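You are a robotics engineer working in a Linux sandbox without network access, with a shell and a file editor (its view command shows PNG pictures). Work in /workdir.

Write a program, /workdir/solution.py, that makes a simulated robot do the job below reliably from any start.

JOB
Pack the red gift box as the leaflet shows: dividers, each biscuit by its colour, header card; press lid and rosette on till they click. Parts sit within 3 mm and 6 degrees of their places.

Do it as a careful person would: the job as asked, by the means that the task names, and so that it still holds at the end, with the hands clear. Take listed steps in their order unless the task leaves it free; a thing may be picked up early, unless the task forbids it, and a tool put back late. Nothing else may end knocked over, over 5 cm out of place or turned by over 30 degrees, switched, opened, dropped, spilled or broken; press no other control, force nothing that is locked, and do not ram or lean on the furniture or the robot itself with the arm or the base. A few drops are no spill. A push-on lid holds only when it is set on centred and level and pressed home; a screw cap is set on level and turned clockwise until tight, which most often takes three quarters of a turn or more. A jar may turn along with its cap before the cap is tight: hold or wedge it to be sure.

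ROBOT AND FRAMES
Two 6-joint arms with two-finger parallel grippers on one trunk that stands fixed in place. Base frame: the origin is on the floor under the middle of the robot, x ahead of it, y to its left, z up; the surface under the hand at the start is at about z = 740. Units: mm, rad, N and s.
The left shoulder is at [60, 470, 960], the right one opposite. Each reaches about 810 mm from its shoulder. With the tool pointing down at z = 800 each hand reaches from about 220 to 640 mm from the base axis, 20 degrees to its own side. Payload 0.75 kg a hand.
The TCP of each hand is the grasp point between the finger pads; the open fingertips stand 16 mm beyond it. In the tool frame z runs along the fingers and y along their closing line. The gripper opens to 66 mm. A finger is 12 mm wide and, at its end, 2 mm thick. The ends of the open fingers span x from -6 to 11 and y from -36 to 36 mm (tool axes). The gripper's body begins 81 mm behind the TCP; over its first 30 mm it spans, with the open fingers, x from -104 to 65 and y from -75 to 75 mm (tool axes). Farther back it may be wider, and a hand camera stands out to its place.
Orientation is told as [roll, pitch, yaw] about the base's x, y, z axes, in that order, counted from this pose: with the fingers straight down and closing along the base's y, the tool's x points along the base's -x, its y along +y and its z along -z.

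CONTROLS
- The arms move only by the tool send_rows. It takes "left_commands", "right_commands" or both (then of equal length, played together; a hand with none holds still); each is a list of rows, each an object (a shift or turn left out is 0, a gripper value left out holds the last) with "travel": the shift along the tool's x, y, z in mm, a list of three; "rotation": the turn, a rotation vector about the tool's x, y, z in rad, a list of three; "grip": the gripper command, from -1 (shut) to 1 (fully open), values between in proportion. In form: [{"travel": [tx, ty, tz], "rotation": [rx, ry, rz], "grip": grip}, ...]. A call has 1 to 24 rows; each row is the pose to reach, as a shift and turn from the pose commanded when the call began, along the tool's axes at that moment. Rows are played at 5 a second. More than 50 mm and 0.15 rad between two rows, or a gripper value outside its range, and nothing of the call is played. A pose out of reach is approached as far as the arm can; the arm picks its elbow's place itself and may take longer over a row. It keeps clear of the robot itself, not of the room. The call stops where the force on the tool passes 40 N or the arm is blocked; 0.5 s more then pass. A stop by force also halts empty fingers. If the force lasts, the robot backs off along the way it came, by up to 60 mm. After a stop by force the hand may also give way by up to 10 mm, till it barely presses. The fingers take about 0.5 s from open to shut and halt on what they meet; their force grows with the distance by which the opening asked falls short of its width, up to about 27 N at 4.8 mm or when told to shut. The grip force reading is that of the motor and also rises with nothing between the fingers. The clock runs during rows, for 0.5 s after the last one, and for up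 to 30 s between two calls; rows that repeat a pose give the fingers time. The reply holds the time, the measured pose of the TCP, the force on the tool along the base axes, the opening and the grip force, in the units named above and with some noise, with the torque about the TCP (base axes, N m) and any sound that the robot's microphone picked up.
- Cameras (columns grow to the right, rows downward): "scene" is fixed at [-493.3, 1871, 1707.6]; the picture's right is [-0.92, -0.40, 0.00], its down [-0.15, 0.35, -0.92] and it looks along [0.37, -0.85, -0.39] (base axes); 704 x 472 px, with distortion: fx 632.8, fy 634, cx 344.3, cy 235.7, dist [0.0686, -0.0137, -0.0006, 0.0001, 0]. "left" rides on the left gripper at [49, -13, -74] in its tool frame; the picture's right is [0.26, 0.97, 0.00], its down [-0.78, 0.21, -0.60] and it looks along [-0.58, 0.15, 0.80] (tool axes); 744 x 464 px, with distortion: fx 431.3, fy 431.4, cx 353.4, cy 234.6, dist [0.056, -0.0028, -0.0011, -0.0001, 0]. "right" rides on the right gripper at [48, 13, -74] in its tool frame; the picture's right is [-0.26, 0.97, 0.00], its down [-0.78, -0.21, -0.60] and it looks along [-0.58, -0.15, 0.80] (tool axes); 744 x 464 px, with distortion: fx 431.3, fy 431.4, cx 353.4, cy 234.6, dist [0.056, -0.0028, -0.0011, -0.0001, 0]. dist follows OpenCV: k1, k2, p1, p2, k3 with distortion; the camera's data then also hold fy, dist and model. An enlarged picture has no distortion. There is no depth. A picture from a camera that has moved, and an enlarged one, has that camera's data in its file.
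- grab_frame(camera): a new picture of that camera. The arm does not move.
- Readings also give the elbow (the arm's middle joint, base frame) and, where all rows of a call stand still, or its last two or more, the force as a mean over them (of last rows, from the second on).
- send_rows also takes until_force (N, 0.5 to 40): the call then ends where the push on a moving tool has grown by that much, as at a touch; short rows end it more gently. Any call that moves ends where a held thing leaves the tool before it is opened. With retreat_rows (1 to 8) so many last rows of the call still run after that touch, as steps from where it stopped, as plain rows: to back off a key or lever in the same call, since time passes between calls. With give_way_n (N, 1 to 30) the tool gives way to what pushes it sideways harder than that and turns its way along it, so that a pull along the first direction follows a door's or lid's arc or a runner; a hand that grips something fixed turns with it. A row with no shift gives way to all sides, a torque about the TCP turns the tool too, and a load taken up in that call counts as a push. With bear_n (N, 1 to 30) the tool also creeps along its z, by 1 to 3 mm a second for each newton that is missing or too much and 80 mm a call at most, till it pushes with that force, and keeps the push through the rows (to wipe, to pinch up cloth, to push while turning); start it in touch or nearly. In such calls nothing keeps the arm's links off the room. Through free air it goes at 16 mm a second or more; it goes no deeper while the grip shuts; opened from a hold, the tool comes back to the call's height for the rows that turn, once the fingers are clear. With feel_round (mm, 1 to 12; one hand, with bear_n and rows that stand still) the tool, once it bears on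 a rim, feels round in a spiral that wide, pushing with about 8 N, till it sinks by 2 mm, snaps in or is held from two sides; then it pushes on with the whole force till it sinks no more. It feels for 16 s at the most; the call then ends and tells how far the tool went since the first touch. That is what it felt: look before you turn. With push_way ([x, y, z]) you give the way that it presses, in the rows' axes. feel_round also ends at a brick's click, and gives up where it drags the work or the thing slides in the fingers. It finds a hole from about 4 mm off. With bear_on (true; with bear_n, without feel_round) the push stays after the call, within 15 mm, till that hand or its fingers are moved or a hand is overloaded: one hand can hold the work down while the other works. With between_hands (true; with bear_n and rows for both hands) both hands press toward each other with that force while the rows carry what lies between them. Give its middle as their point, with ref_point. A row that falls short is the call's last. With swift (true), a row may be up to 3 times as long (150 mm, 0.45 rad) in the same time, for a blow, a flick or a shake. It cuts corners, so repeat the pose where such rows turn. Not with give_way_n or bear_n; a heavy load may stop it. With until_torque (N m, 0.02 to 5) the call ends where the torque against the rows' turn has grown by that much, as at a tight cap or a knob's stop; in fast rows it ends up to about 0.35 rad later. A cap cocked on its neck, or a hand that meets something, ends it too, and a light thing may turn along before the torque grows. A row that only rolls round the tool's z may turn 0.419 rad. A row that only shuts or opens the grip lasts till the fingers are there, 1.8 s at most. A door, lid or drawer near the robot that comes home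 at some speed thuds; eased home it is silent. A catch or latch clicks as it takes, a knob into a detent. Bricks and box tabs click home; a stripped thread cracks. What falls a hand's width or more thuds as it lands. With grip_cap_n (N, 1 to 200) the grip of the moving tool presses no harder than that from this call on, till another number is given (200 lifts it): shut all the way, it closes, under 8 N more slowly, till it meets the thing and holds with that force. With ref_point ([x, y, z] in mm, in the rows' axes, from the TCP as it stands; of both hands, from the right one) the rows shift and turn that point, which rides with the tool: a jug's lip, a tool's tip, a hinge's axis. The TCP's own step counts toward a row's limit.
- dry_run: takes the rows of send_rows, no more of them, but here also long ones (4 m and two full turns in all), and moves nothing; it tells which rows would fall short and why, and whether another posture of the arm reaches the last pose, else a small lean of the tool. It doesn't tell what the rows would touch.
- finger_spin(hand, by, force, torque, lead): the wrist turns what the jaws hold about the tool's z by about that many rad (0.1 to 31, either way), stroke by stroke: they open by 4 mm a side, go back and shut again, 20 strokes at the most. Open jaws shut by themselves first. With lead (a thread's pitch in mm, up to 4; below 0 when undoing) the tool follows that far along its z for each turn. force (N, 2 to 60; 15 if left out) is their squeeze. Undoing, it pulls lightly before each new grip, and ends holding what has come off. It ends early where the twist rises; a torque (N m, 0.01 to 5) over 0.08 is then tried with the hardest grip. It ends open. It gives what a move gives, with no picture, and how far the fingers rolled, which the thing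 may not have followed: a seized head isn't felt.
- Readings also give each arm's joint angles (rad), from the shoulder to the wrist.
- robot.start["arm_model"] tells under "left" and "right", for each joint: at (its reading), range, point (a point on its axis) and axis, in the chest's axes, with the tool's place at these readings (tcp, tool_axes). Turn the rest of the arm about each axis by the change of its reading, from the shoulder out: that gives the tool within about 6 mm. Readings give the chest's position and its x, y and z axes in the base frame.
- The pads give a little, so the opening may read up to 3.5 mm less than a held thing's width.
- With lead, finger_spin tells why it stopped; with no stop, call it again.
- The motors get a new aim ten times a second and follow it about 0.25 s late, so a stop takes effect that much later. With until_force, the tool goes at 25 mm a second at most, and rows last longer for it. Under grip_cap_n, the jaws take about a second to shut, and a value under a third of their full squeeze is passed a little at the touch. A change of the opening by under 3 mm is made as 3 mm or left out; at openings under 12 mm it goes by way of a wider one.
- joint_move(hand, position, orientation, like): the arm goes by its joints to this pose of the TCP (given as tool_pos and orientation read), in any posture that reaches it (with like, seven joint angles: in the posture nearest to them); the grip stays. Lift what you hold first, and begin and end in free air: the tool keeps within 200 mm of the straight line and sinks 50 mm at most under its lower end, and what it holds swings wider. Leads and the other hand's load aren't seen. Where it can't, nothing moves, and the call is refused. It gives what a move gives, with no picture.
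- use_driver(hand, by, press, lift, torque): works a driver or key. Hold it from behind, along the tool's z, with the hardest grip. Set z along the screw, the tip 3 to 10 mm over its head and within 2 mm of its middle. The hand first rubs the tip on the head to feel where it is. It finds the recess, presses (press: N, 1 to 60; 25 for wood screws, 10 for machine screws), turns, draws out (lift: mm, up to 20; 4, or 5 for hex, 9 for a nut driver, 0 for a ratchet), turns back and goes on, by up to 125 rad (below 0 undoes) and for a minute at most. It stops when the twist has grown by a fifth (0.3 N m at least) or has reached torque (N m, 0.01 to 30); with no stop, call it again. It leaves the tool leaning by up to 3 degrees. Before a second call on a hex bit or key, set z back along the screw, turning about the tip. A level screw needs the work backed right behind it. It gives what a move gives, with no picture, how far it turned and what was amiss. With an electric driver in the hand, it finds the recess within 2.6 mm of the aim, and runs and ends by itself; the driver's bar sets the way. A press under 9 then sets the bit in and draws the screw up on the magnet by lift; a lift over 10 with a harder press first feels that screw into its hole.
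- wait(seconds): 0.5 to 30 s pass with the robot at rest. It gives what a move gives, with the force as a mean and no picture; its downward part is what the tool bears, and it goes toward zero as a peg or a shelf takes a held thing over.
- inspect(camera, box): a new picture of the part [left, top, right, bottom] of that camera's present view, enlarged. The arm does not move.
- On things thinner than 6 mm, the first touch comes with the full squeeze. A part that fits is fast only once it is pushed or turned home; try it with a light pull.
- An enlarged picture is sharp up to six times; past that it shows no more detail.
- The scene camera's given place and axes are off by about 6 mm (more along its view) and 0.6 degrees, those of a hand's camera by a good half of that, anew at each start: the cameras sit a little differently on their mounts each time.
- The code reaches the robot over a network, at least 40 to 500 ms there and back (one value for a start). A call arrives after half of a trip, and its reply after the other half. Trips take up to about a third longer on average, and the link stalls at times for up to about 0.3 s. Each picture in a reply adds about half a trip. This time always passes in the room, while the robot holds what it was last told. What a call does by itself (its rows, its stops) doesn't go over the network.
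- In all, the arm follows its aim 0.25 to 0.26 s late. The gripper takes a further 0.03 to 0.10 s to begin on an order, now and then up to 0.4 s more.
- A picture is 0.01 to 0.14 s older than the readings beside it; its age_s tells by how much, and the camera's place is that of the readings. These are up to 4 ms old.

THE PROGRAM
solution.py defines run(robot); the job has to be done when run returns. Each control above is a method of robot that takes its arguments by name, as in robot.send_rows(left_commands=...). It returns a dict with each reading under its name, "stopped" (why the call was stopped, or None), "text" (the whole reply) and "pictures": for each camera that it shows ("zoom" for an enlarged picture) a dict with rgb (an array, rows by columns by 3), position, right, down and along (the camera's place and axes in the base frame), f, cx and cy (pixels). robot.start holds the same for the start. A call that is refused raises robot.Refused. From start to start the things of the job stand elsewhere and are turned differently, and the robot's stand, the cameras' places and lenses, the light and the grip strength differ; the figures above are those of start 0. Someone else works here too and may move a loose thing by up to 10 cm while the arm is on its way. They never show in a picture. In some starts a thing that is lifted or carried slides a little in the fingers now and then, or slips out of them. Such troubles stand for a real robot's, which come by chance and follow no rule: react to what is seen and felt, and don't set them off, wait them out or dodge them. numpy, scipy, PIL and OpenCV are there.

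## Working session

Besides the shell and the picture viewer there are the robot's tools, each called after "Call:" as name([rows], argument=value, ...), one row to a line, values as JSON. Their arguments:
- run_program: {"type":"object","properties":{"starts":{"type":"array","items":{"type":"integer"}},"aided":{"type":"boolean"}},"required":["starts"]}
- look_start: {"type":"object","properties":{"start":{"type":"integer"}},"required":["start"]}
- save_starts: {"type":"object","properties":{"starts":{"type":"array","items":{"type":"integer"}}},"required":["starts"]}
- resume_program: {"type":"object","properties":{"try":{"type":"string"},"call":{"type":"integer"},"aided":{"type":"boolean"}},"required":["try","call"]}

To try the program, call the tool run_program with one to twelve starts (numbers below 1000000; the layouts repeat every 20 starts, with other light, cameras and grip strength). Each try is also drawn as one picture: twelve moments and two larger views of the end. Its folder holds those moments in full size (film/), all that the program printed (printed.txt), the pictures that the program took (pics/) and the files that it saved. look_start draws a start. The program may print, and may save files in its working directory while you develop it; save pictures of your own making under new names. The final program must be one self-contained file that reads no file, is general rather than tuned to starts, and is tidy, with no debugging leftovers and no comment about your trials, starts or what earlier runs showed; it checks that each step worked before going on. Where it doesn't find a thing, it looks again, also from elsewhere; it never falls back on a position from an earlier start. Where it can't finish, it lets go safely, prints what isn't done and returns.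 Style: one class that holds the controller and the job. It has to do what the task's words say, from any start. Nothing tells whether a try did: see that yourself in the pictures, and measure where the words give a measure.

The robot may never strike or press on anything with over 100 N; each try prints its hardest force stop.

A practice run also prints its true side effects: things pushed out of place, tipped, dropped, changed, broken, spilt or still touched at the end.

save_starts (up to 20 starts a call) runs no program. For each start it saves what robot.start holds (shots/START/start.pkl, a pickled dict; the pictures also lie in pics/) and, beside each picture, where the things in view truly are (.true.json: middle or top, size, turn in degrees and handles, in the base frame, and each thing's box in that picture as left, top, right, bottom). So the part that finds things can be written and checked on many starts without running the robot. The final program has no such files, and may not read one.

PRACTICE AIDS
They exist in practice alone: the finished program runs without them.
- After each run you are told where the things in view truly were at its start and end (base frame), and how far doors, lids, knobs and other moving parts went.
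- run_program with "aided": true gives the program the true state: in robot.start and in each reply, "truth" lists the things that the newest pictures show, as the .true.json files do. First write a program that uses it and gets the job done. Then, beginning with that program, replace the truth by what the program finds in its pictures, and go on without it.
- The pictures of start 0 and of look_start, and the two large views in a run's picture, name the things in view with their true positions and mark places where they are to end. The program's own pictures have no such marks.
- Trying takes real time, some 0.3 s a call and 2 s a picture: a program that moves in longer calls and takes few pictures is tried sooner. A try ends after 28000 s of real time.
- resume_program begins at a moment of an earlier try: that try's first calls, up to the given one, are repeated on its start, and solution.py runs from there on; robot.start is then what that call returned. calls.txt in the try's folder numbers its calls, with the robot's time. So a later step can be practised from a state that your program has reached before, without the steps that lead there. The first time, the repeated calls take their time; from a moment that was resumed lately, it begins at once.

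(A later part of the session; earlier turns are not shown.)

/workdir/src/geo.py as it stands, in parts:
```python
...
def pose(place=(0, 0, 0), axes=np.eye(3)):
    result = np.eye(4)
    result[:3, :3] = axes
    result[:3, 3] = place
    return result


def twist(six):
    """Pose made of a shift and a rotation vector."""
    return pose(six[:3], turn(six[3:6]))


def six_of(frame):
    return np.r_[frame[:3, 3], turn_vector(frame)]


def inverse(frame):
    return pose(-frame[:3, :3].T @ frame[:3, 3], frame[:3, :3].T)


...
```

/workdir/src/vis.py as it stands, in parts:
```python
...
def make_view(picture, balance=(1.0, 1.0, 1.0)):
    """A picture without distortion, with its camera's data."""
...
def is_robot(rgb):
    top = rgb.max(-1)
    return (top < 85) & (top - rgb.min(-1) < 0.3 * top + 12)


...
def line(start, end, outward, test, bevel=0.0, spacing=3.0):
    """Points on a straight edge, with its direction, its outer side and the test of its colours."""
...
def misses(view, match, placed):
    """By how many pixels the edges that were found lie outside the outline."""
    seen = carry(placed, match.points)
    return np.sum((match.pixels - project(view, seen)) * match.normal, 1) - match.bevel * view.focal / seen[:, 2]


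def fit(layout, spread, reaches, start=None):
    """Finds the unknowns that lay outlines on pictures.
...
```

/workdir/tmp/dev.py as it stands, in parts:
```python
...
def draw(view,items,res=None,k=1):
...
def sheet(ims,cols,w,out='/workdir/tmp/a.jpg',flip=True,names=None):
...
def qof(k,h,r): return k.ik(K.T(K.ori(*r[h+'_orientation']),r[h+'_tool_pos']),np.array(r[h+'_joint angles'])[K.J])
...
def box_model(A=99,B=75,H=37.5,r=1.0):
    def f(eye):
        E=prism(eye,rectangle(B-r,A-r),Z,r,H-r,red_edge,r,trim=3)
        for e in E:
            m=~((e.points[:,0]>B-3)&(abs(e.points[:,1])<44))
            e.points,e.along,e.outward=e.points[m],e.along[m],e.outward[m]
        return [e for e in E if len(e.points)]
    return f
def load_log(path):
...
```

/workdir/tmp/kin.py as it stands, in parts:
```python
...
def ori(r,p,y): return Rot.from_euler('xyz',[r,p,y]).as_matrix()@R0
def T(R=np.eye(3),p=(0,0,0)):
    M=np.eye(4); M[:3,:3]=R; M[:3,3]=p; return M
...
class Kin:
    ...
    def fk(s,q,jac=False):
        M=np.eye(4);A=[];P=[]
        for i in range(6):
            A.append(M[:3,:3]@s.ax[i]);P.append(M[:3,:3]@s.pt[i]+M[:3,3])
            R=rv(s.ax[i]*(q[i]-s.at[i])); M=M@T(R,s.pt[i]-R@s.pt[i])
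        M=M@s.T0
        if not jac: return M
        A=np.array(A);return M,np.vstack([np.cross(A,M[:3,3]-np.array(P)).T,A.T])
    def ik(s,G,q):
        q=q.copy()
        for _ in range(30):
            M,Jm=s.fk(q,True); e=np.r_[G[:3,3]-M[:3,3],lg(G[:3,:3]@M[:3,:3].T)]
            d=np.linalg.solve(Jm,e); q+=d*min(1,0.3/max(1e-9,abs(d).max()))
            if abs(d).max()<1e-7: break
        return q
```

View /workdir/tmp/a.jpg

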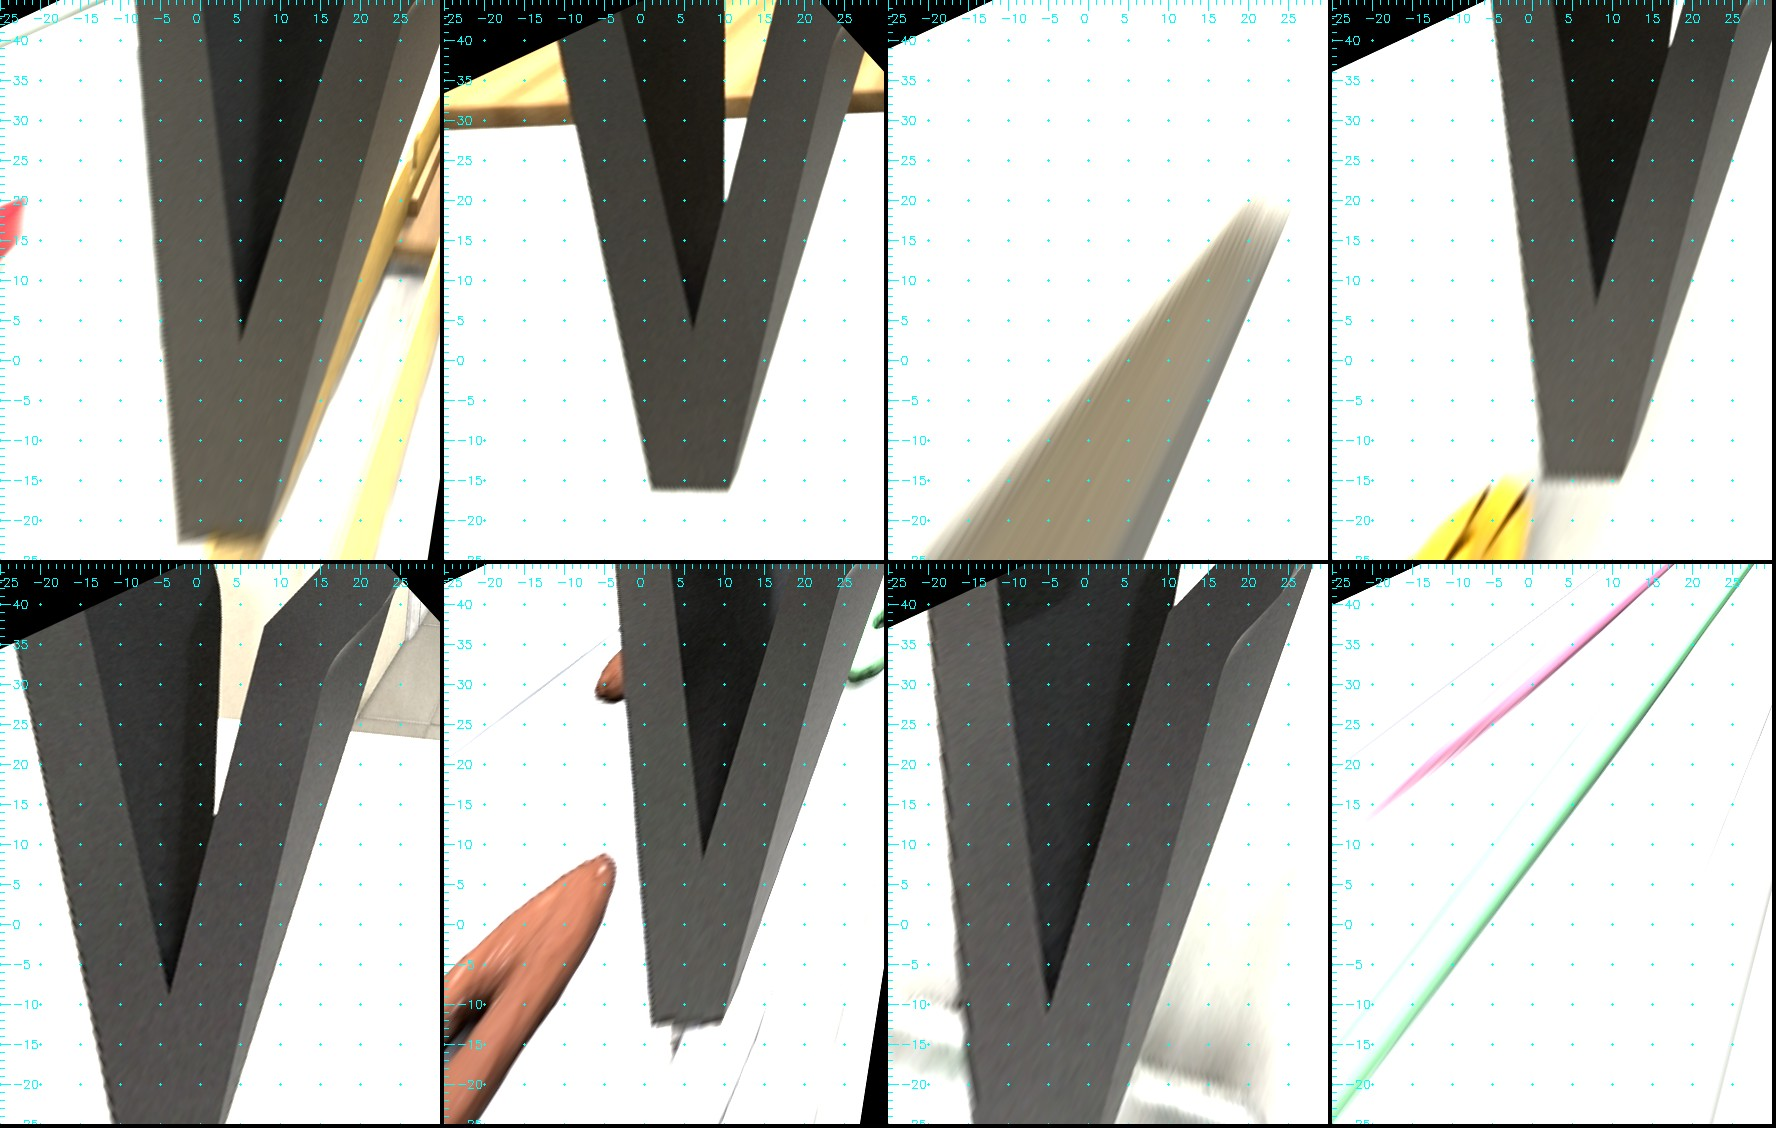

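```bash
cd /workdir && head -c 900 shots/4/pics/000_scene.true.json; echo; cat > tmp/t3.py <<'E'
exec(open('tmp/dev.py').read())
from scipy.optimize import least_squares
def dark_edge(i,o): return is_robot(i)&(o.sum(-1)>i.sum(-1)*1.5+40)
def fingers(p,gap):
    xa,sa,ya,ta,xb,xc,yc,sc,tc=p
    def f(eye):
        E=[]
        for s in (1,-1):
            y=gap/2+ya
            m=np.array([1,s,1.])
            if s*eye[1]<y-4:
                E.append(line(m*(xa+sa*2,y+ta*2,14),m*(xa+sa*50,y+ta*50,-34),-X,dark_edge,spacing=2))
                E.append(line(m*(xa+1,y,16),m*(xb-1,y,16),Z,dark_edge,spacing=1))
            E.append(line(m*(xc+sc*2,y+yc+tc*2,14),m*(xc+sc*30,y+yc+tc*30,-14),X,dark_edge,spacing=1.5))
        return E
    return f
S=[]
for s in range(20):
    st=pickle.load(open(f'shots/{s}/start.pkl','rb'))
    for h in ('right','left'):
        v=make_view(st['pictures'][h]); v.gap=st[h+'_finger_gap']
        v.M=inverse(K.T(K.ori(*st[h+'_orientation']),st[h+'_tool_pos']))@v.read; S.append((s,h,[v]))
for s in (2,4,7):
    st,V=load_log(f'runs/007_start{s}')
    for h in ('right','left'):
        W=[v for v in V if v.tag=='finger' and v.cam==h][:4]
        for v in W:
            v.gap=v.reading[h+'_finger_gap']; v.M=inverse(K.T(K.ori(*v.reading[h+'_orientation']),v.reading[h+'_tool_pos']))@v.read
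        S.append((s,h,W))
p=np.array([-3,-.16,0,0,7,7,2,.27,.25])
SP=[4,4,7,.007,.007,.007]
state=[None]*len(S)
for it in range(3):
    R=[]
    for i,(s,h,W) in enumerate(S):
        r=fit(lambda x:[(v,fingers(p,v.gap),inverse(v.M@twist(x))) for v in W],SP,[12,8,5,3,1.5,.7] if it==0 else [1.5,.7],state[i]); R.append(r); state[i]=r.values
    ok=[i for i,r in enumerate(R) if r.hits[0]>(40 if it==0 else 60)]
    print(it,[r.hits[0] for r in R])
    # bundle
    def res(z):
        pp=z[:9];o=[]
        for n,i in enumerate(ok):
            x=z[9+6*n:15+6*n]
            for v,m in zip(S[i][2],R[i].matches):
                if m is None: continue
                pl=inverse(v.M@twist(x)); eye=inverse(inverse(v.M@twist(state[i])))[:3,3]
                E=fingers(pp,v.gap)(eye); E0=fingers(p,v.gap)(eye)
                if len(E)!=len(E0) or any(len(a.points)!=len(b.points) for a,b in zip(E,E0)):
                    pts=np.vstack([a.points[0]+np.outer(np.linspace(0,1,len(b.points)),a.points[-1]-a.points[0]) for a,b in zip(E,E0)])
                else: pts=np.vstack([a.points for a in E])
                if m.index.max()>=len(pts): o.append(np.zeros(len(m.index))); continue
                mm=Record(**vars(m)); mm.points=pts[m.index]
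                o.append(misses(v,mm,pl)/.6)
            o.append(x/SP)
        return np.concatenate(o)
    z=np.r_[p,np.concatenate([state[i] for i in ok])]
    r=least_squares(res,z,loss='soft_l1',x_scale='jac',max_nfev=8); p=r.x[:9]
    for n,i in enumerate(ok): state[i]=r.x[9+6*n:15+6*n]
    print(np.round(p,3).tolist(),np.median(abs(r.fun))*.6)
A=np.array([state[i] for i in ok]); print(A.mean(0)*[1,1,1,57,57,57],A.std(0)*[1,1,1,57,57,57])
for i in range(40,46): print(S[i][:2],state[i]*[1,1,1,57,57,57],R[i].hits,state[2*S[i][0]+(S[i][1]=='left')]*[1,1,1,57,57,57])
ims=[]
for i in [0,1,2,3,6,7,44,45]:
    it=[(v,fingers(p,v.gap),inverse(v.M@twist(state[i]))) for v in S[i][2]]
    ims.append(draw(S[i][2][-1],it,R[i]))
sheet(ims,3,620)
E
time python tmp/t3.py
```

```text
{"time_s": 0.0, "things": [{"name": "long divider", "centre": [364.0, -300.0, 762.0], "size": [190.0, 2.0, 28.0], "yaw": -90.0, "tilt": 0, "foot_top_z": [748.0, 776.0], "box": [375, 294, 433, 388]}, {"name": "long divider", "centre": [396.0, -300.0, 762.0], "size": [190.0, 2.0, 28.0], "yaw": -90.0, "tilt": 0, "foot_top_z": [748.0, 776.0], "box": [393, 290, 455, 382]}, {"name": "short divider", "centre": [268.0, -300.0, 762.0], "size": [141.0, 2.0, 28.0], "yaw": -90.0, "tilt": 0, "foot_top_z": [748.0, 776.0], "box": [322, 315, 357, 393]}, {"name": "short divider", "centre": [300.0, -300.0, 762.0], "size": [141.0, 2.0, 28.0], "yaw": -90.0, "tilt": 0, "foot_top_z": [748.0, 776.0], "box": [342, 311, 380, 386]}, {"name": "short divider", "centre": [332.0, -300.0, 762.0], "size": [141.0, 2.0, 28.0], "yaw": -90.0, "tilt": 0, "foot_top_z": [748.0, 776.0], "box": [362, 306, 402, 381]}, {"name": "
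0 [75, 89, 83, 79, 92, 89, 82, 80, 72, 85, 77, 84, 89, 85, 66, 80, 80, 83, 92, 87, 88, 102, 75, 96, 79, 93, 86, 87, 80, 88, 75, 91, 81, 75, 97, 80, 94, 89, 86, 98, 57, 41, 35, 65, 46, 66]
[-2.97, -0.207, 0.193, 0.027, 8.914, 6.913, 2.279, 0.256, 0.296] 0.12221888051724453
1 [93, 104, 96, 99, 95, 102, 95, 100, 90, 103, 98, 99, 96, 102, 82, 98, 96, 99, 85, 104, 96, 101, 88, 97, 94, 102, 83, 103, 94, 97, 90, 99, 95, 91, 98, 98, 101, 103, 89, 104, 77, 60, 55, 72, 60, 89]
[-2.936, -0.285, 0.37, 0.066, -9.027, 7.074, 2.044, 0.228, 0.377] 0.10649929943989284
2 [83, 93, 87, 88, 84, 91, 85, 89, 77, 92, 88, 90, 86, 91, 72, 88, 84, 89, 85, 94, 85, 87, 79, 85, 84, 92, 77, 92, 84, 88, 79, 87, 83, 81, 84, 86, 90, 93, 76, 93, 88, 72, 86, 86, 66, 90]
[-2.937, -0.285, 0.371, 0.066, 81.87, 7.075, 2.045, 0.228, 0.377] 0.11719861423353203
[ 0.33  0.77 -1.17 -0.33  0.03  0.03] [2.29 2.29 4.76 0.25 0.63 0.35]
(2, 'right') [-1.69  0.39  0.29 -0.45  0.52  0.21] [88, 85, 54, 32] [-2.11  0.41  0.03 -0.61  0.68  0.25]
(2, 'left') [ 2.05 -0.55  0.76 -0.29 -0.4  -0.23] [72, 72, 49, 58] [ 3.16 -0.85  0.09 -0.51 -0.98 -0.24]
(4, 'right') [-2.14  1.24 -4.56  0.09  0.06  0.65] [86, 79, 41, 37] [-2.86  1.17 -4.92 -0.24  0.43  0.7 ]
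(4, 'left') [  1.53  -1.23 -10.05   0.39  -0.24   0.02] [86, 89, 57, 57] [  2.63  -2.19 -10.51  -0.1   -0.7   -0.05]
(7, 'right') [ 1.24  3.25 -1.57 -0.    0.17 -0.03] [66, 82, 63, 56] [ 0.57  2.53 -1.62 -0.38  0.7   0.1 ]
(7, 'left') [ 4.27  3.5  -9.81  0.02 -0.22 -0.61] [90, 76, 60, 54] [ 4.72  2.79 -9.57 -0.31 -0.48 -0.65]
real	2m9.163s
user	2m12.193s
sys	0m1.224s
```

```bash
cd /workdir && python - <<'E'
s=open('tmp/t3.py').read()
s=s.replace("xa,sa,ya,ta,xb,xc,yc,sc,tc=p","xa,sa,ya,ta,xb,xc,yc,sc,tc=p; xb=7")
s=s.replace("p=np.array([-3,-.16,0,0,7,7,2,.27,.25])","p=np.array([-2.9,-.28,0.37,.06,7,7,2,.23,.37])")
s=s.replace("r=least_squares(res,z,loss='soft_l1',x_scale='jac',max_nfev=8)","""sp=[]
    for n,i in enumerate(ok):
        cnt=sum(len(m.index) for m in R[i].matches if m is not None)+6
        row=np.zeros(len(z),bool); row[:9]=1; row[9+6*n:15+6*n]=1; sp.append(np.tile(row,(cnt,1)))
    sp=np.vstack(sp)
    def jac(z):
        f=res(z); Jm=np.zeros((len(f),len(z)))
        for k in range(15):
            d=np.zeros(len(z)); cols=[k] if k<9 else list(range(k,len(z),6)); d[cols]=1e-5
            g=(res(z+d)-f)/1e-5
            for c in cols: Jm[:,c]=g*sp[:,c]
        return Jm
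    r=least_squares(res,z,jac,loss='soft_l1',x_scale='jac',max_nfev=8)""")
s=s.replace("[:4]","[:5]")
open('tmp/t3.py','w').write(s)
E
time python tmp/t3.py
```

```text
0 [91, 102, 95, 96, 95, 100, 94, 98, 85, 101, 96, 98, 92, 100, 78, 95, 94, 96, 92, 102, 94, 96, 85, 95, 93, 99, 85, 101, 91, 95, 88, 97, 92, 91, 96, 96, 98, 102, 87, 102, 90, 73, 95, 93, 83, 95]
[-1.07, -0.353, -0.058, 0.095, 3514.751, 8.82, 1.924, 0.204, 0.424] 0.09872936456361092
1 [91, 101, 97, 96, 94, 100, 95, 97, 87, 100, 97, 99, 93, 100, 84, 97, 92, 100, 91, 102, 92, 94, 87, 95, 92, 101, 86, 100, 93, 96, 90, 98, 93, 91, 93, 95, 99, 100, 85, 101, 97, 87, 98, 102, 86, 98]
[-1.06, -0.363, -0.075, 0.101, -95629.441, 8.866, 1.785, 0.199, 0.438] 0.09404028806667211
2 [90, 102, 96, 96, 95, 100, 95, 97, 86, 100, 97, 99, 93, 100, 82, 97, 92, 100, 91, 102, 93, 95, 88, 96, 93, 101, 86, 101, 93, 96, 90, 98, 94, 90, 92, 96, 100, 100, 86, 102, 97, 87, 98, 102, 86, 98]
[-1.253, -0.363, -0.073, 0.101, -1531829.776, 8.671, 1.791, 0.199, 0.438] 0.09202532341360742
[ 0.34 -0.18 -0.58 -0.03  0.01  0.02] [2.04 2.44 4.79 0.2  0.28 0.26]
(2, 'right') [-0.58 -0.74  0.84 -0.28 -0.24  0.07] [97, 99, 71, 45, 20] [-0.88 -0.48  0.61 -0.27 -0.13  0.06]
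(2, 'left') [ 1.81 -1.78  0.96 -0.26 -0.14 -0.16] [87, 86, 60, 71, 0] [ 1.98 -1.83  0.67 -0.23 -0.21 -0.07]
(4, 'right') [-1.73 -0.07 -4.09  0.1  -0.29  0.53] [98, 96, 49, 50, 1] [-1.7   0.19 -4.4   0.01 -0.3   0.54]
(4, 'left') [ 1.01 -3.06 -9.7   0.09  0.15  0.08] [102, 102, 71, 71, 0] [ 1.27 -3.4  -9.97  0.01  0.1   0.07]
(7, 'right') [ 1.68  2.06 -1.12  0.11 -0.23 -0.22] [86, 101, 71, 70, 0] [ 2.    1.69 -0.94  0.01 -0.21 -0.16]
(7, 'left') [ 3.98  2.3  -9.35  0.12  0.05 -0.49] [98, 93, 68, 68, 1] [ 3.69  1.92 -9.04 -0.01  0.16 -0.5 ]
real	0m24.153s
user	0m29.278s
sys	0m1.069s
```

View /workdir/tmp/a.jpg

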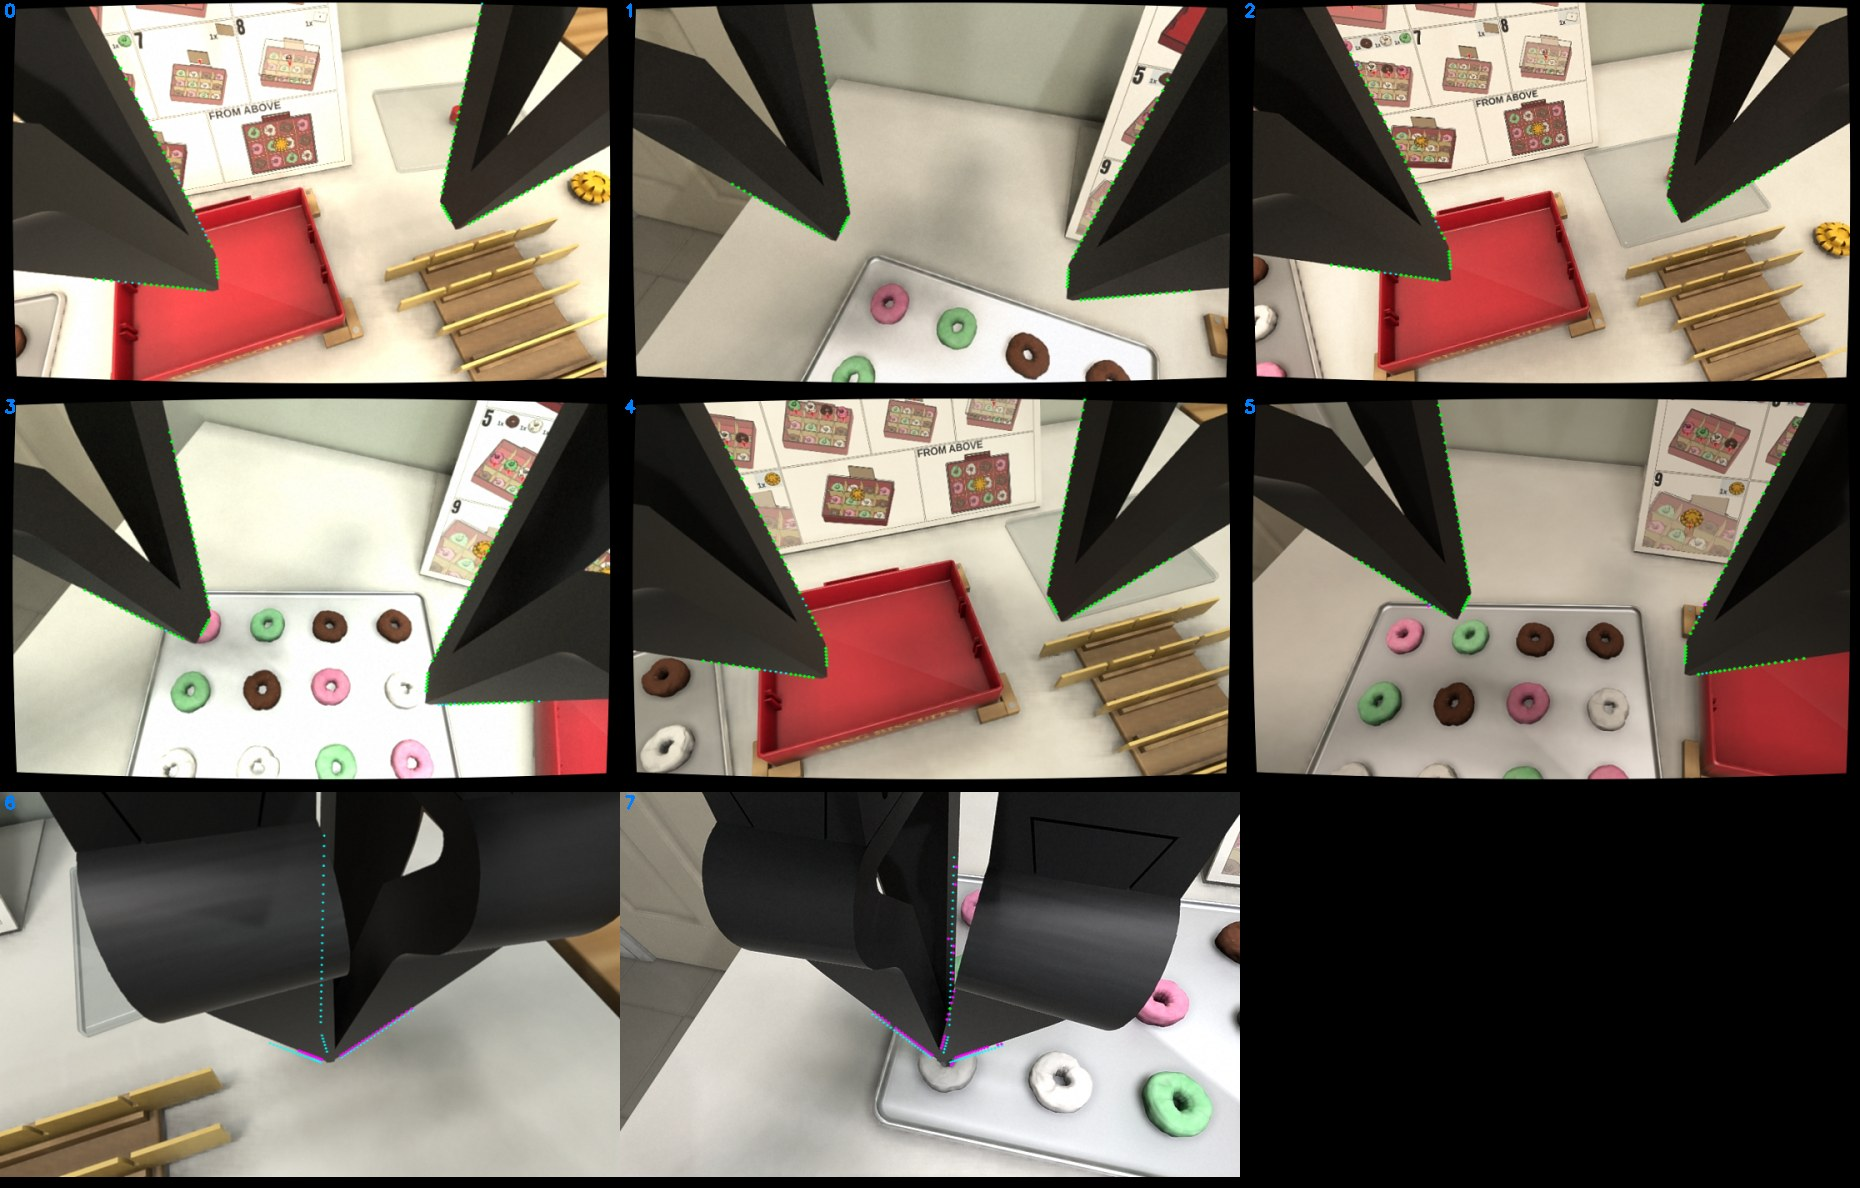

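```bash
cd /workdir && cat >> src/vis.py <<'E'


def dark_edge(inside, outside):
    return is_robot(inside) & (outside.sum(-1) > 1.5 * inside.sum(-1) + 40)


def finger_outline(gap):
    """Edges of both fingers in the tool's frame."""
    def outline(eye):
        edges = []
        for side in (1, -1):
            def at(x, y, z):
                return x, side * (gap / 2 + y), z
            if side * eye[1] < gap / 2 - 4:
                edges.append(line(at(-1.98, 0.13, 14), at(-19.40, 4.98, -34), -X, dark_edge, spacing=2.0))
                edges.append(line(at(0, -0.07, 16), at(7, -0.07, 16), Z, dark_edge, spacing=1.0))
            edges.append(line(at(9.07, 2.59, 14), at(14.64, 14.86, -14), X, dark_edge, spacing=1.5))
        return edges
    return outline
E
cat > tmp/t4.py <<'E'
exec(open('tmp/dev.py').read())
for s in (2,4,7):
    st,V=load_log(f'runs/007_start{s}')
    t=st['truth'][1]['centre']; B=pose((t[0]+48,t[1]+245,740))
    A={}
    for h in ('right','left'):
        k=K.Kin(st,h); W=[v for v in V if v.cam==h and v.tag=='cal']
        M=twist(np.mean([six_of(inverse(k.fk(qof(k,h,v.reading)))@v.read) for v in W],0))
        for v in W: v.q=k.ik(v.read@inverse(M),qof(k,h,v.reading))
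        F=[v for v in V if v.tag=='finger' and v.cam==h][:4]
        r=fit(lambda x:[(v,finger_outline(v.reading[h+'_finger_gap']),inverse(M@twist(x))) for v in F],[2.5,2.5,5,.005,.005,.005],[12,8,5,3,1.5,.7])
        A[h]=(k,M@twist(r.values),W)
        print(s,h,'mount',r.values*[1,1,1,57,57,57])
    ims=[]
    for h in ('right','left'):
        k,M,W=A[h]
        def lay(x): return [(v,box_model(98.2,74.1,37.2),inverse(k.fk(v.q+x[:6])@M@twist(x[6:12]))@B@twist([x[12],x[13],x[15],0,0,x[14]])) for v in W]
        r=fit(lay,[.03]*6+[.4,.4,.4,.003,.003,.003]+[8,8,.02,3],[25,18,12,8,4,2,1,1])
        x=r.values; print(s,h,'dq',x[:6]*57.3,'m',x[6:12]*[1,1,1,57,57,57],'box',x[12:]*[1,1,57,1],'sd',np.sqrt(np.diag(r.doubt))[12:]*[1,1,57,1])
        print('   ',r.hits,np.array([np.median(abs(e)) if len(e) else 0 for e in r.errors]))
        if s==7 and h=='right': ims=[draw(v,lay(x),r) for v in W]; sheet(ims,4,480)
E
time python tmp/t4.py
```

```text
2 right mount [-0.67 -0.47  0.36 -0.26 -0.02  0.02]
2 left mount [ 1.27 -1.35  0.3  -0.18 -0.28 -0.14]
2 right dq [ 0.06  0.06 -0.26  0.01 -0.18  0.39] m [-0.15 -0.11  0.17 -0.18  0.14  0.14] box [-0.64  0.07 -0.14 -0.46] sd [5.14 3.83 0.57 0.44]
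    [108, 142, 86, 78, 134, 117, 69, 94, 82, 118, 95, 107, 127, 109, 97, 146] [0.22 0.26 0.32 0.76 0.43 0.47 0.11 0.14 0.15 0.25 0.49 0.26 0.09 0.15 0.31 0.17]
2 left dq [-0.13 -0.2   0.    0.13 -0.12  0.01] m [ 0.15 -0.44  0.58 -0.31 -0.13 -0.12] box [ 0.26 -0.21 -0.08  1.31] sd [4.55 4.11 0.61 0.31]
    [145, 137, 93, 82, 73, 96, 97, 86, 100, 103, 90, 86, 121, 62, 105, 107] [0.25 0.09 0.35 0.09 0.12 0.34 0.27 0.63 0.28 0.34 0.56 0.31 0.27 0.53 0.56 0.52]
4 right mount [-1.78  0.26 -4.03  0.13 -0.25  0.58]
4 left mount [ 1.77 -2.51 -9.41  0.1  -0.01  0.1 ]
4 right dq [ 0.71  0.11 -0.63 -1.15 -1.15  1.58] m [-0.54  0.57 -0.36 -0.11  0.21  0.29] box [ 2.73  1.67 -0.14  2.52] sd [4.48 4.16 0.61 0.41]
    [144, 107, 93, 76, 45, 106, 132, 80, 135, 88, 64, 94, 84, 84, 97, 91] [0.3  0.51 0.34 0.3  0.53 0.39 0.33 0.3  0.37 0.4  0.38 0.1  0.14 0.48 0.65 0.42]
4 left dq [-0.46 -0.19 -0.67  1.4   2.66  2.09] m [-0.29 -0.2  -0.62 -0.31 -0.21 -0.11] box [-6.03 -0.01  0.92  5.35] sd [5.21 3.75 0.57 0.46]
    [73, 165, 110, 120, 152, 138, 125, 81, 84, 104, 94, 103, 72, 132, 105, 106] [0.3  0.35 0.41 0.38 0.74 0.43 0.27 0.31 0.18 0.34 0.3  0.2  0.12 0.21 0.54 0.44]
7 right mount [ 1.83  1.97 -1.18  0.09 -0.21 -0.23]
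7 left mount [ 2.81  2.8  -9.19  0.07  0.16 -0.49]
7 right dq [-0.75  0.18 -0.52  2.95 -1.78  0.73] m [ 0.13 -0.74 -0.12 -0.26  0.12  0.08] box [ 4.46  5.09  0.27 -0.3 ] sd [4.69 4.37 0.57 0.42]
    [75, 91, 77, 83, 108, 65, 72, 110, 86, 116, 110, 86, 78, 49, 133, 77] [0.35 0.11 0.17 0.19 0.75 0.3  0.23 0.23 0.15 0.4  0.26 0.25 0.65 0.54 0.18 0.53]
7 left dq [-0.15  0.   -0.36 -0.46  2.55 -0.96] m [ 0.16 -0.39  0.34 -0.25 -0.12 -0.11] box [-6.29  1.91  0.7   3.  ] sd [4.74 4.29 0.57 0.44]
    [97, 108, 159, 143, 129, 96, 78, 77, 105, 91, 82, 76, 75, 120, 112, 98] [0.75 0.16 0.27 0.25 0.37 0.51 0.19 0.16 0.35 0.32 0.37 0.22 0.25 0.31 0.32 0.39]
real	0m18.439s
user	0m18.032s
sys	0m0.620s
```

View /workdir/tmp/a.jpg

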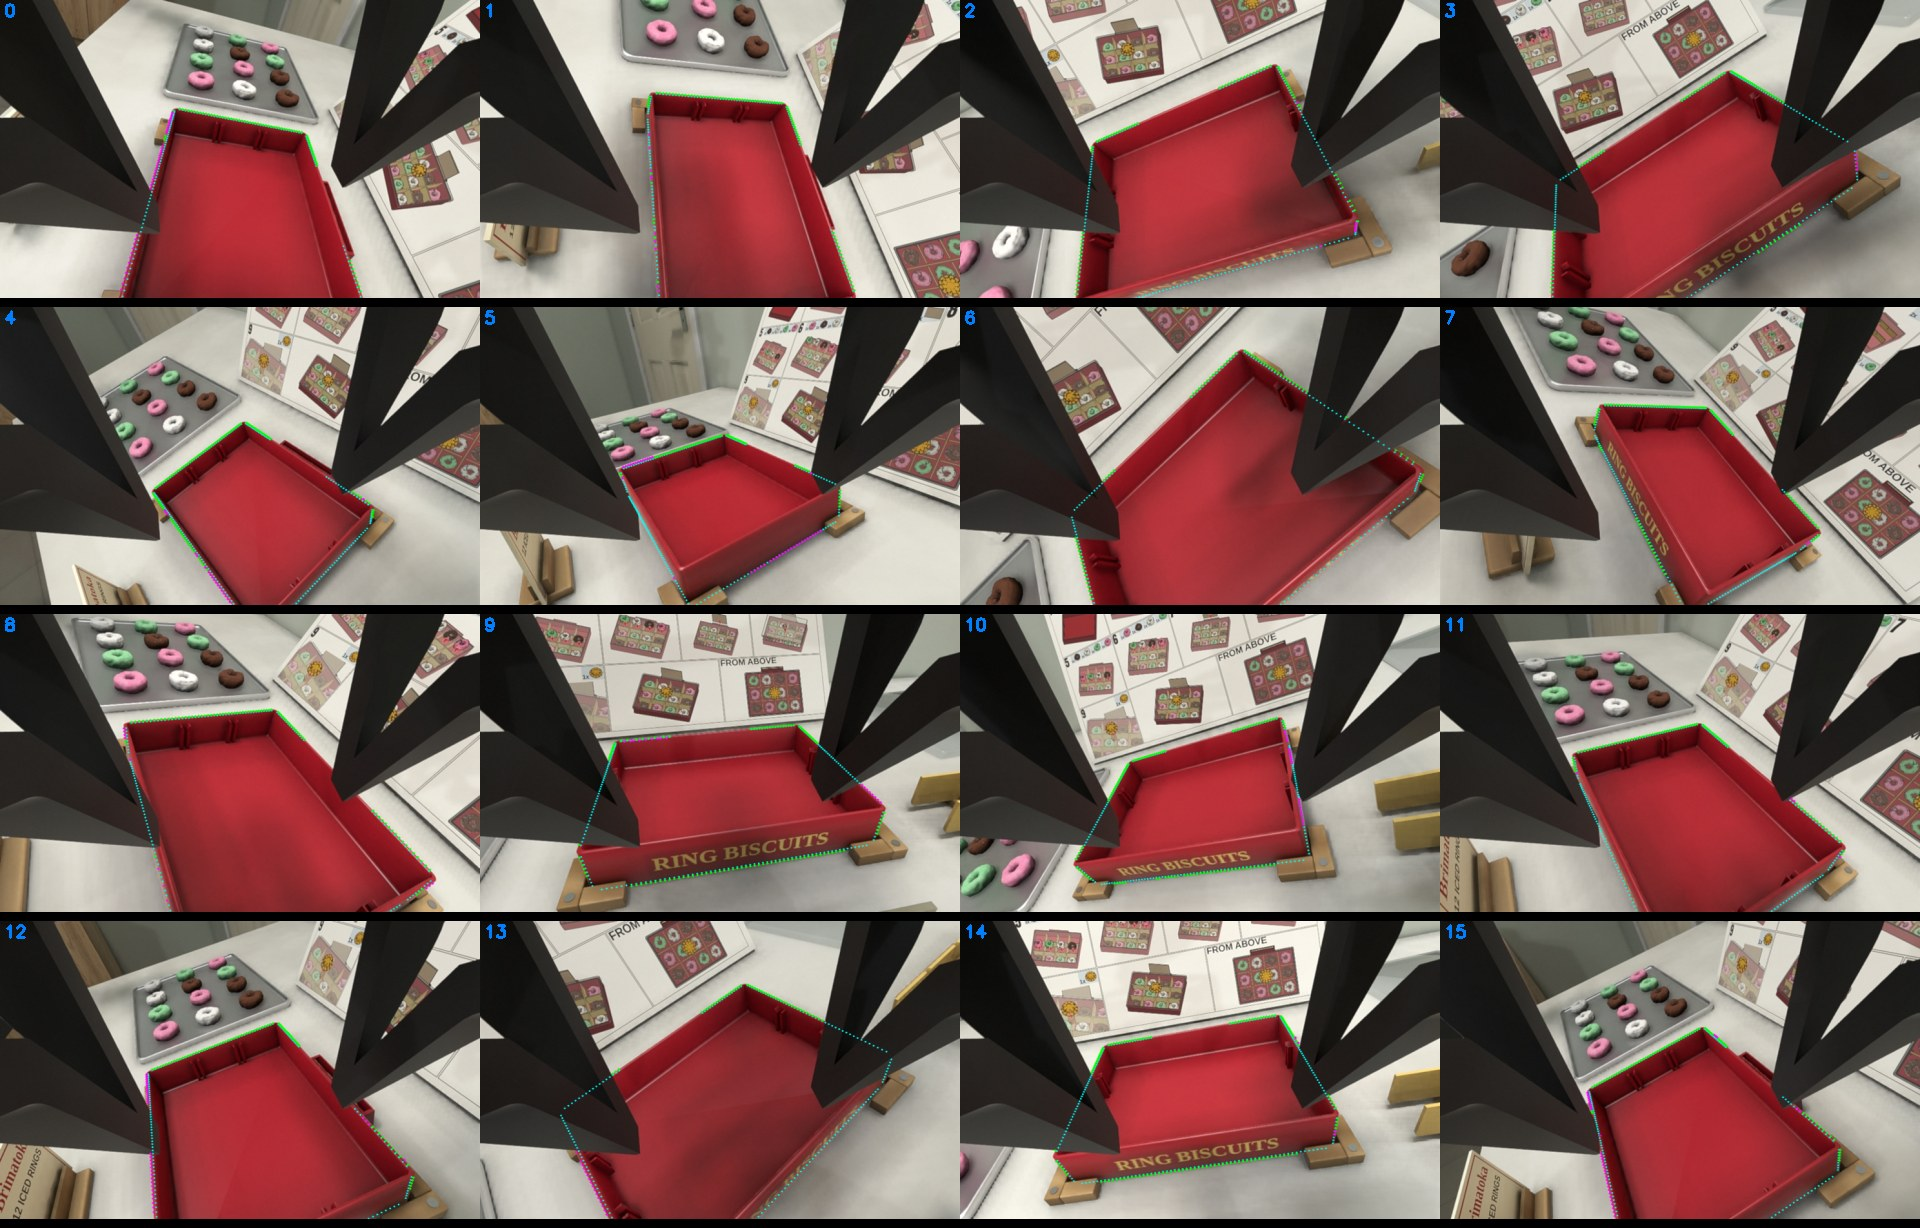

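```bash
cd /workdir && cat > tmp/t5.py <<'E'
exec(open('tmp/dev.py').read())
from scipy.optimize import least_squares
D=[]
for s in (2,4,7):
    st,V=load_log(f'runs/007_start{s}')
    t=st['truth'][1]['centre']; B=pose((t[0]+48,t[1]+245,740))
    for h in ('right','left'):
        k=K.Kin(st,h); W=[v for v in V if v.cam==h and v.tag=='cal']
        M=twist(np.mean([six_of(inverse(k.fk(qof(k,h,v.reading)))@v.read) for v in W],0))
        for v in W: v.q=k.ik(v.read@inverse(M),qof(k,h,v.reading))
        if s==2 and h=='right':
            Q=np.array([v.q for v in W]); R=np.array([np.array(v.reading[h+'_joint angles'])[K.J] for v in W]); print((Q-R)*1000)
            for j in range(6):
                steps=np.linspace(.0012,.002,8000); sc=abs(np.exp(2j*np.pi*Q[:,j][None]/steps[:,None]).mean(1)); print(j,steps[sc.argmax()]*1000,sc.max())
            print(np.array([six_of(inverse(K.T(K.ori(*v.reading[h+'_orientation']),v.reading[h+'_tool_pos'])@M)@v.read) for v in W])*[1,1,1,1000,1000,1000])
        F=[v for v in V if v.tag=='finger' and v.cam==h][:4]
        r=fit(lambda x:[(v,finger_outline(v.reading[h+'_finger_gap']),inverse(M@twist(x))) for v in F],[2.5,2.5,5,.005,.005,.005],[12,8,5,3,1.5,.7])
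        M=M@twist(r.values)
        def lay(x): return [(v,box_model(98.2,74.1,37.2),inverse(k.fk(v.q+x[:6])@M@twist(x[6:12]))@B@twist([x[12],x[13],x[15],0,0,x[14]])) for v in W]
        r=fit(lay,[.03]*6+[.4,.4,.4,.003,.003,.003]+[8,8,.02,3],[25,18,12,8,4,2,1.5]); O=[]
        for v,l in zip(W,lay(r.values)):
            c=B@inverse(l[2])
            f=fit(lambda x:[(v,box_model(98.2,74.1,37.2),inverse(c@twist(x))@B)],[2,2,2,.007,.007,.007],[2,1,1])
            O.append((v.q,Record(focal=v.focal,centre=v.centre),f.matches[0],f.errors[0],np.array(v.reading[h+'_ft_force'])))
        D.append((s,h,k,M,B,O,r.values)); print(s,h,np.array([np.median(abs(o[3])) for o in O]))
pickle.dump(D,open('tmp/cal.pkl','wb'))
E
time python tmp/t5.py
```

```text
[[ 0.86  0.89 -2.05 -0.8   0.66  1.15]
 [ 0.97  2.37 -3.36 -0.06  1.43 -0.66]
 [-0.7   1.09 -0.86  0.06 -0.36  1.3 ]
 [ 0.94  0.93 -0.95 -1.94 -0.89  1.29]
 [ 0.15  1.08 -3.62  0.58  2.3  -0.54]
 [-0.39  0.65 -0.57 -0.23 -0.25  0.19]
 [ 0.26 -0.77 -1.   -1.39  1.06  0.57]
 [ 0.45  0.83 -0.36  0.02  0.66 -0.2 ]
 [ 0.69  1.6  -2.98 -0.05  2.41 -0.98]
 [ 1.28  1.35 -3.15 -1.03  0.9  -0.4 ]
 [ 0.76  1.29 -0.45  0.68  1.08 -1.1 ]
 [-0.53  0.12 -0.77 -0.66 -0.12 -0.6 ]
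 [ 0.47  0.9  -0.98  0.27  0.85  0.26]
 [ 0.22  0.33 -0.76 -0.31 -1.63  0.36]
 [ 0.33  1.09 -1.23 -0.27 -0.16  0.85]
 [-0.31 -0.24 -1.79 -0.35 -0.06 -0.15]]
0 1.4329291161395175 0.6639154126652033
1 1.337217152144018 0.5736311695671845
2 1.7751718964870609 0.6131546464526695
3 1.8383797974746845 0.6458839646580942
4 1.933691711463933 0.5945479915108376
5 1.885385673209151 0.7767045599562366
[[-0.07  0.23  0.22  0.08  0.54 -0.53]
 [ 0.24  0.36  0.15  1.71  0.13  0.27]
 [-0.05 -0.11  0.23 -1.84  0.84  1.21]
 [-0.31 -0.21  0.06 -0.81  0.32 -0.11]
 [-0.13  0.27 -0.06  0.62 -1.39  0.13]
 [-0.15 -0.48 -0.07  0.57 -0.51 -0.27]
 [-0.06  0.18 -0.22  0.35  0.67 -0.49]
 [ 0.27  0.04 -0.07  0.45 -0.63 -1.74]
 [ 0.04  0.39  0.09  0.13  0.28  0.01]
 [ 0.16 -0.08 -0.29  0.04  0.2   0.43]
 [-0.14 -0.05 -0.27  0.1  -0.66 -0.1 ]
 [ 0.19 -0.06  0.12 -0.54 -1.15  0.25]
 [ 0.05 -0.09 -0.19 -0.37  1.11 -1.09]
 [-0.24 -0.06  0.36 -0.31  0.2   0.91]
 [ 0.02 -0.32 -0.04 -0.67 -0.07  1.21]
 [ 0.17 -0.02 -0.02  0.51  0.14 -0.07]]
2 right [0.09 0.04 0.05 0.15 0.11 0.19 0.12 0.05 0.13 0.08 0.11 0.1  0.07 0.13 0.1  0.13]
2 left [0.12 0.15 0.14 0.04 0.04 0.13 0.04 0.05 0.05 0.22 0.13 0.04 0.06 0.05 0.05 0.1 ]
4 right [0.13 0.05 0.05 0.04 0.2  0.04 0.19 0.12 0.05 0.11 0.17 0.09 0.04 0.09 0.15 0.07]
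4 left [0.04 0.2  0.14 0.05 0.2  0.14 0.14 0.06 0.04 0.11 0.04 0.08 0.09 0.06 0.15 0.05]
7 right [0.03 0.06 0.08 0.13 0.11 0.08 0.08 0.07 0.1  0.15 0.17 0.08 0.07 0.03 0.13 0.07]
7 left [0.11 0.04 0.13 0.12 0.04 0.12 0.03 0.04 0.08 0.08 0.08 0.06 0.26 0.1  0.05 0.06]
real	0m16.816s
user	0m16.486s
sys	0m0.508s
```

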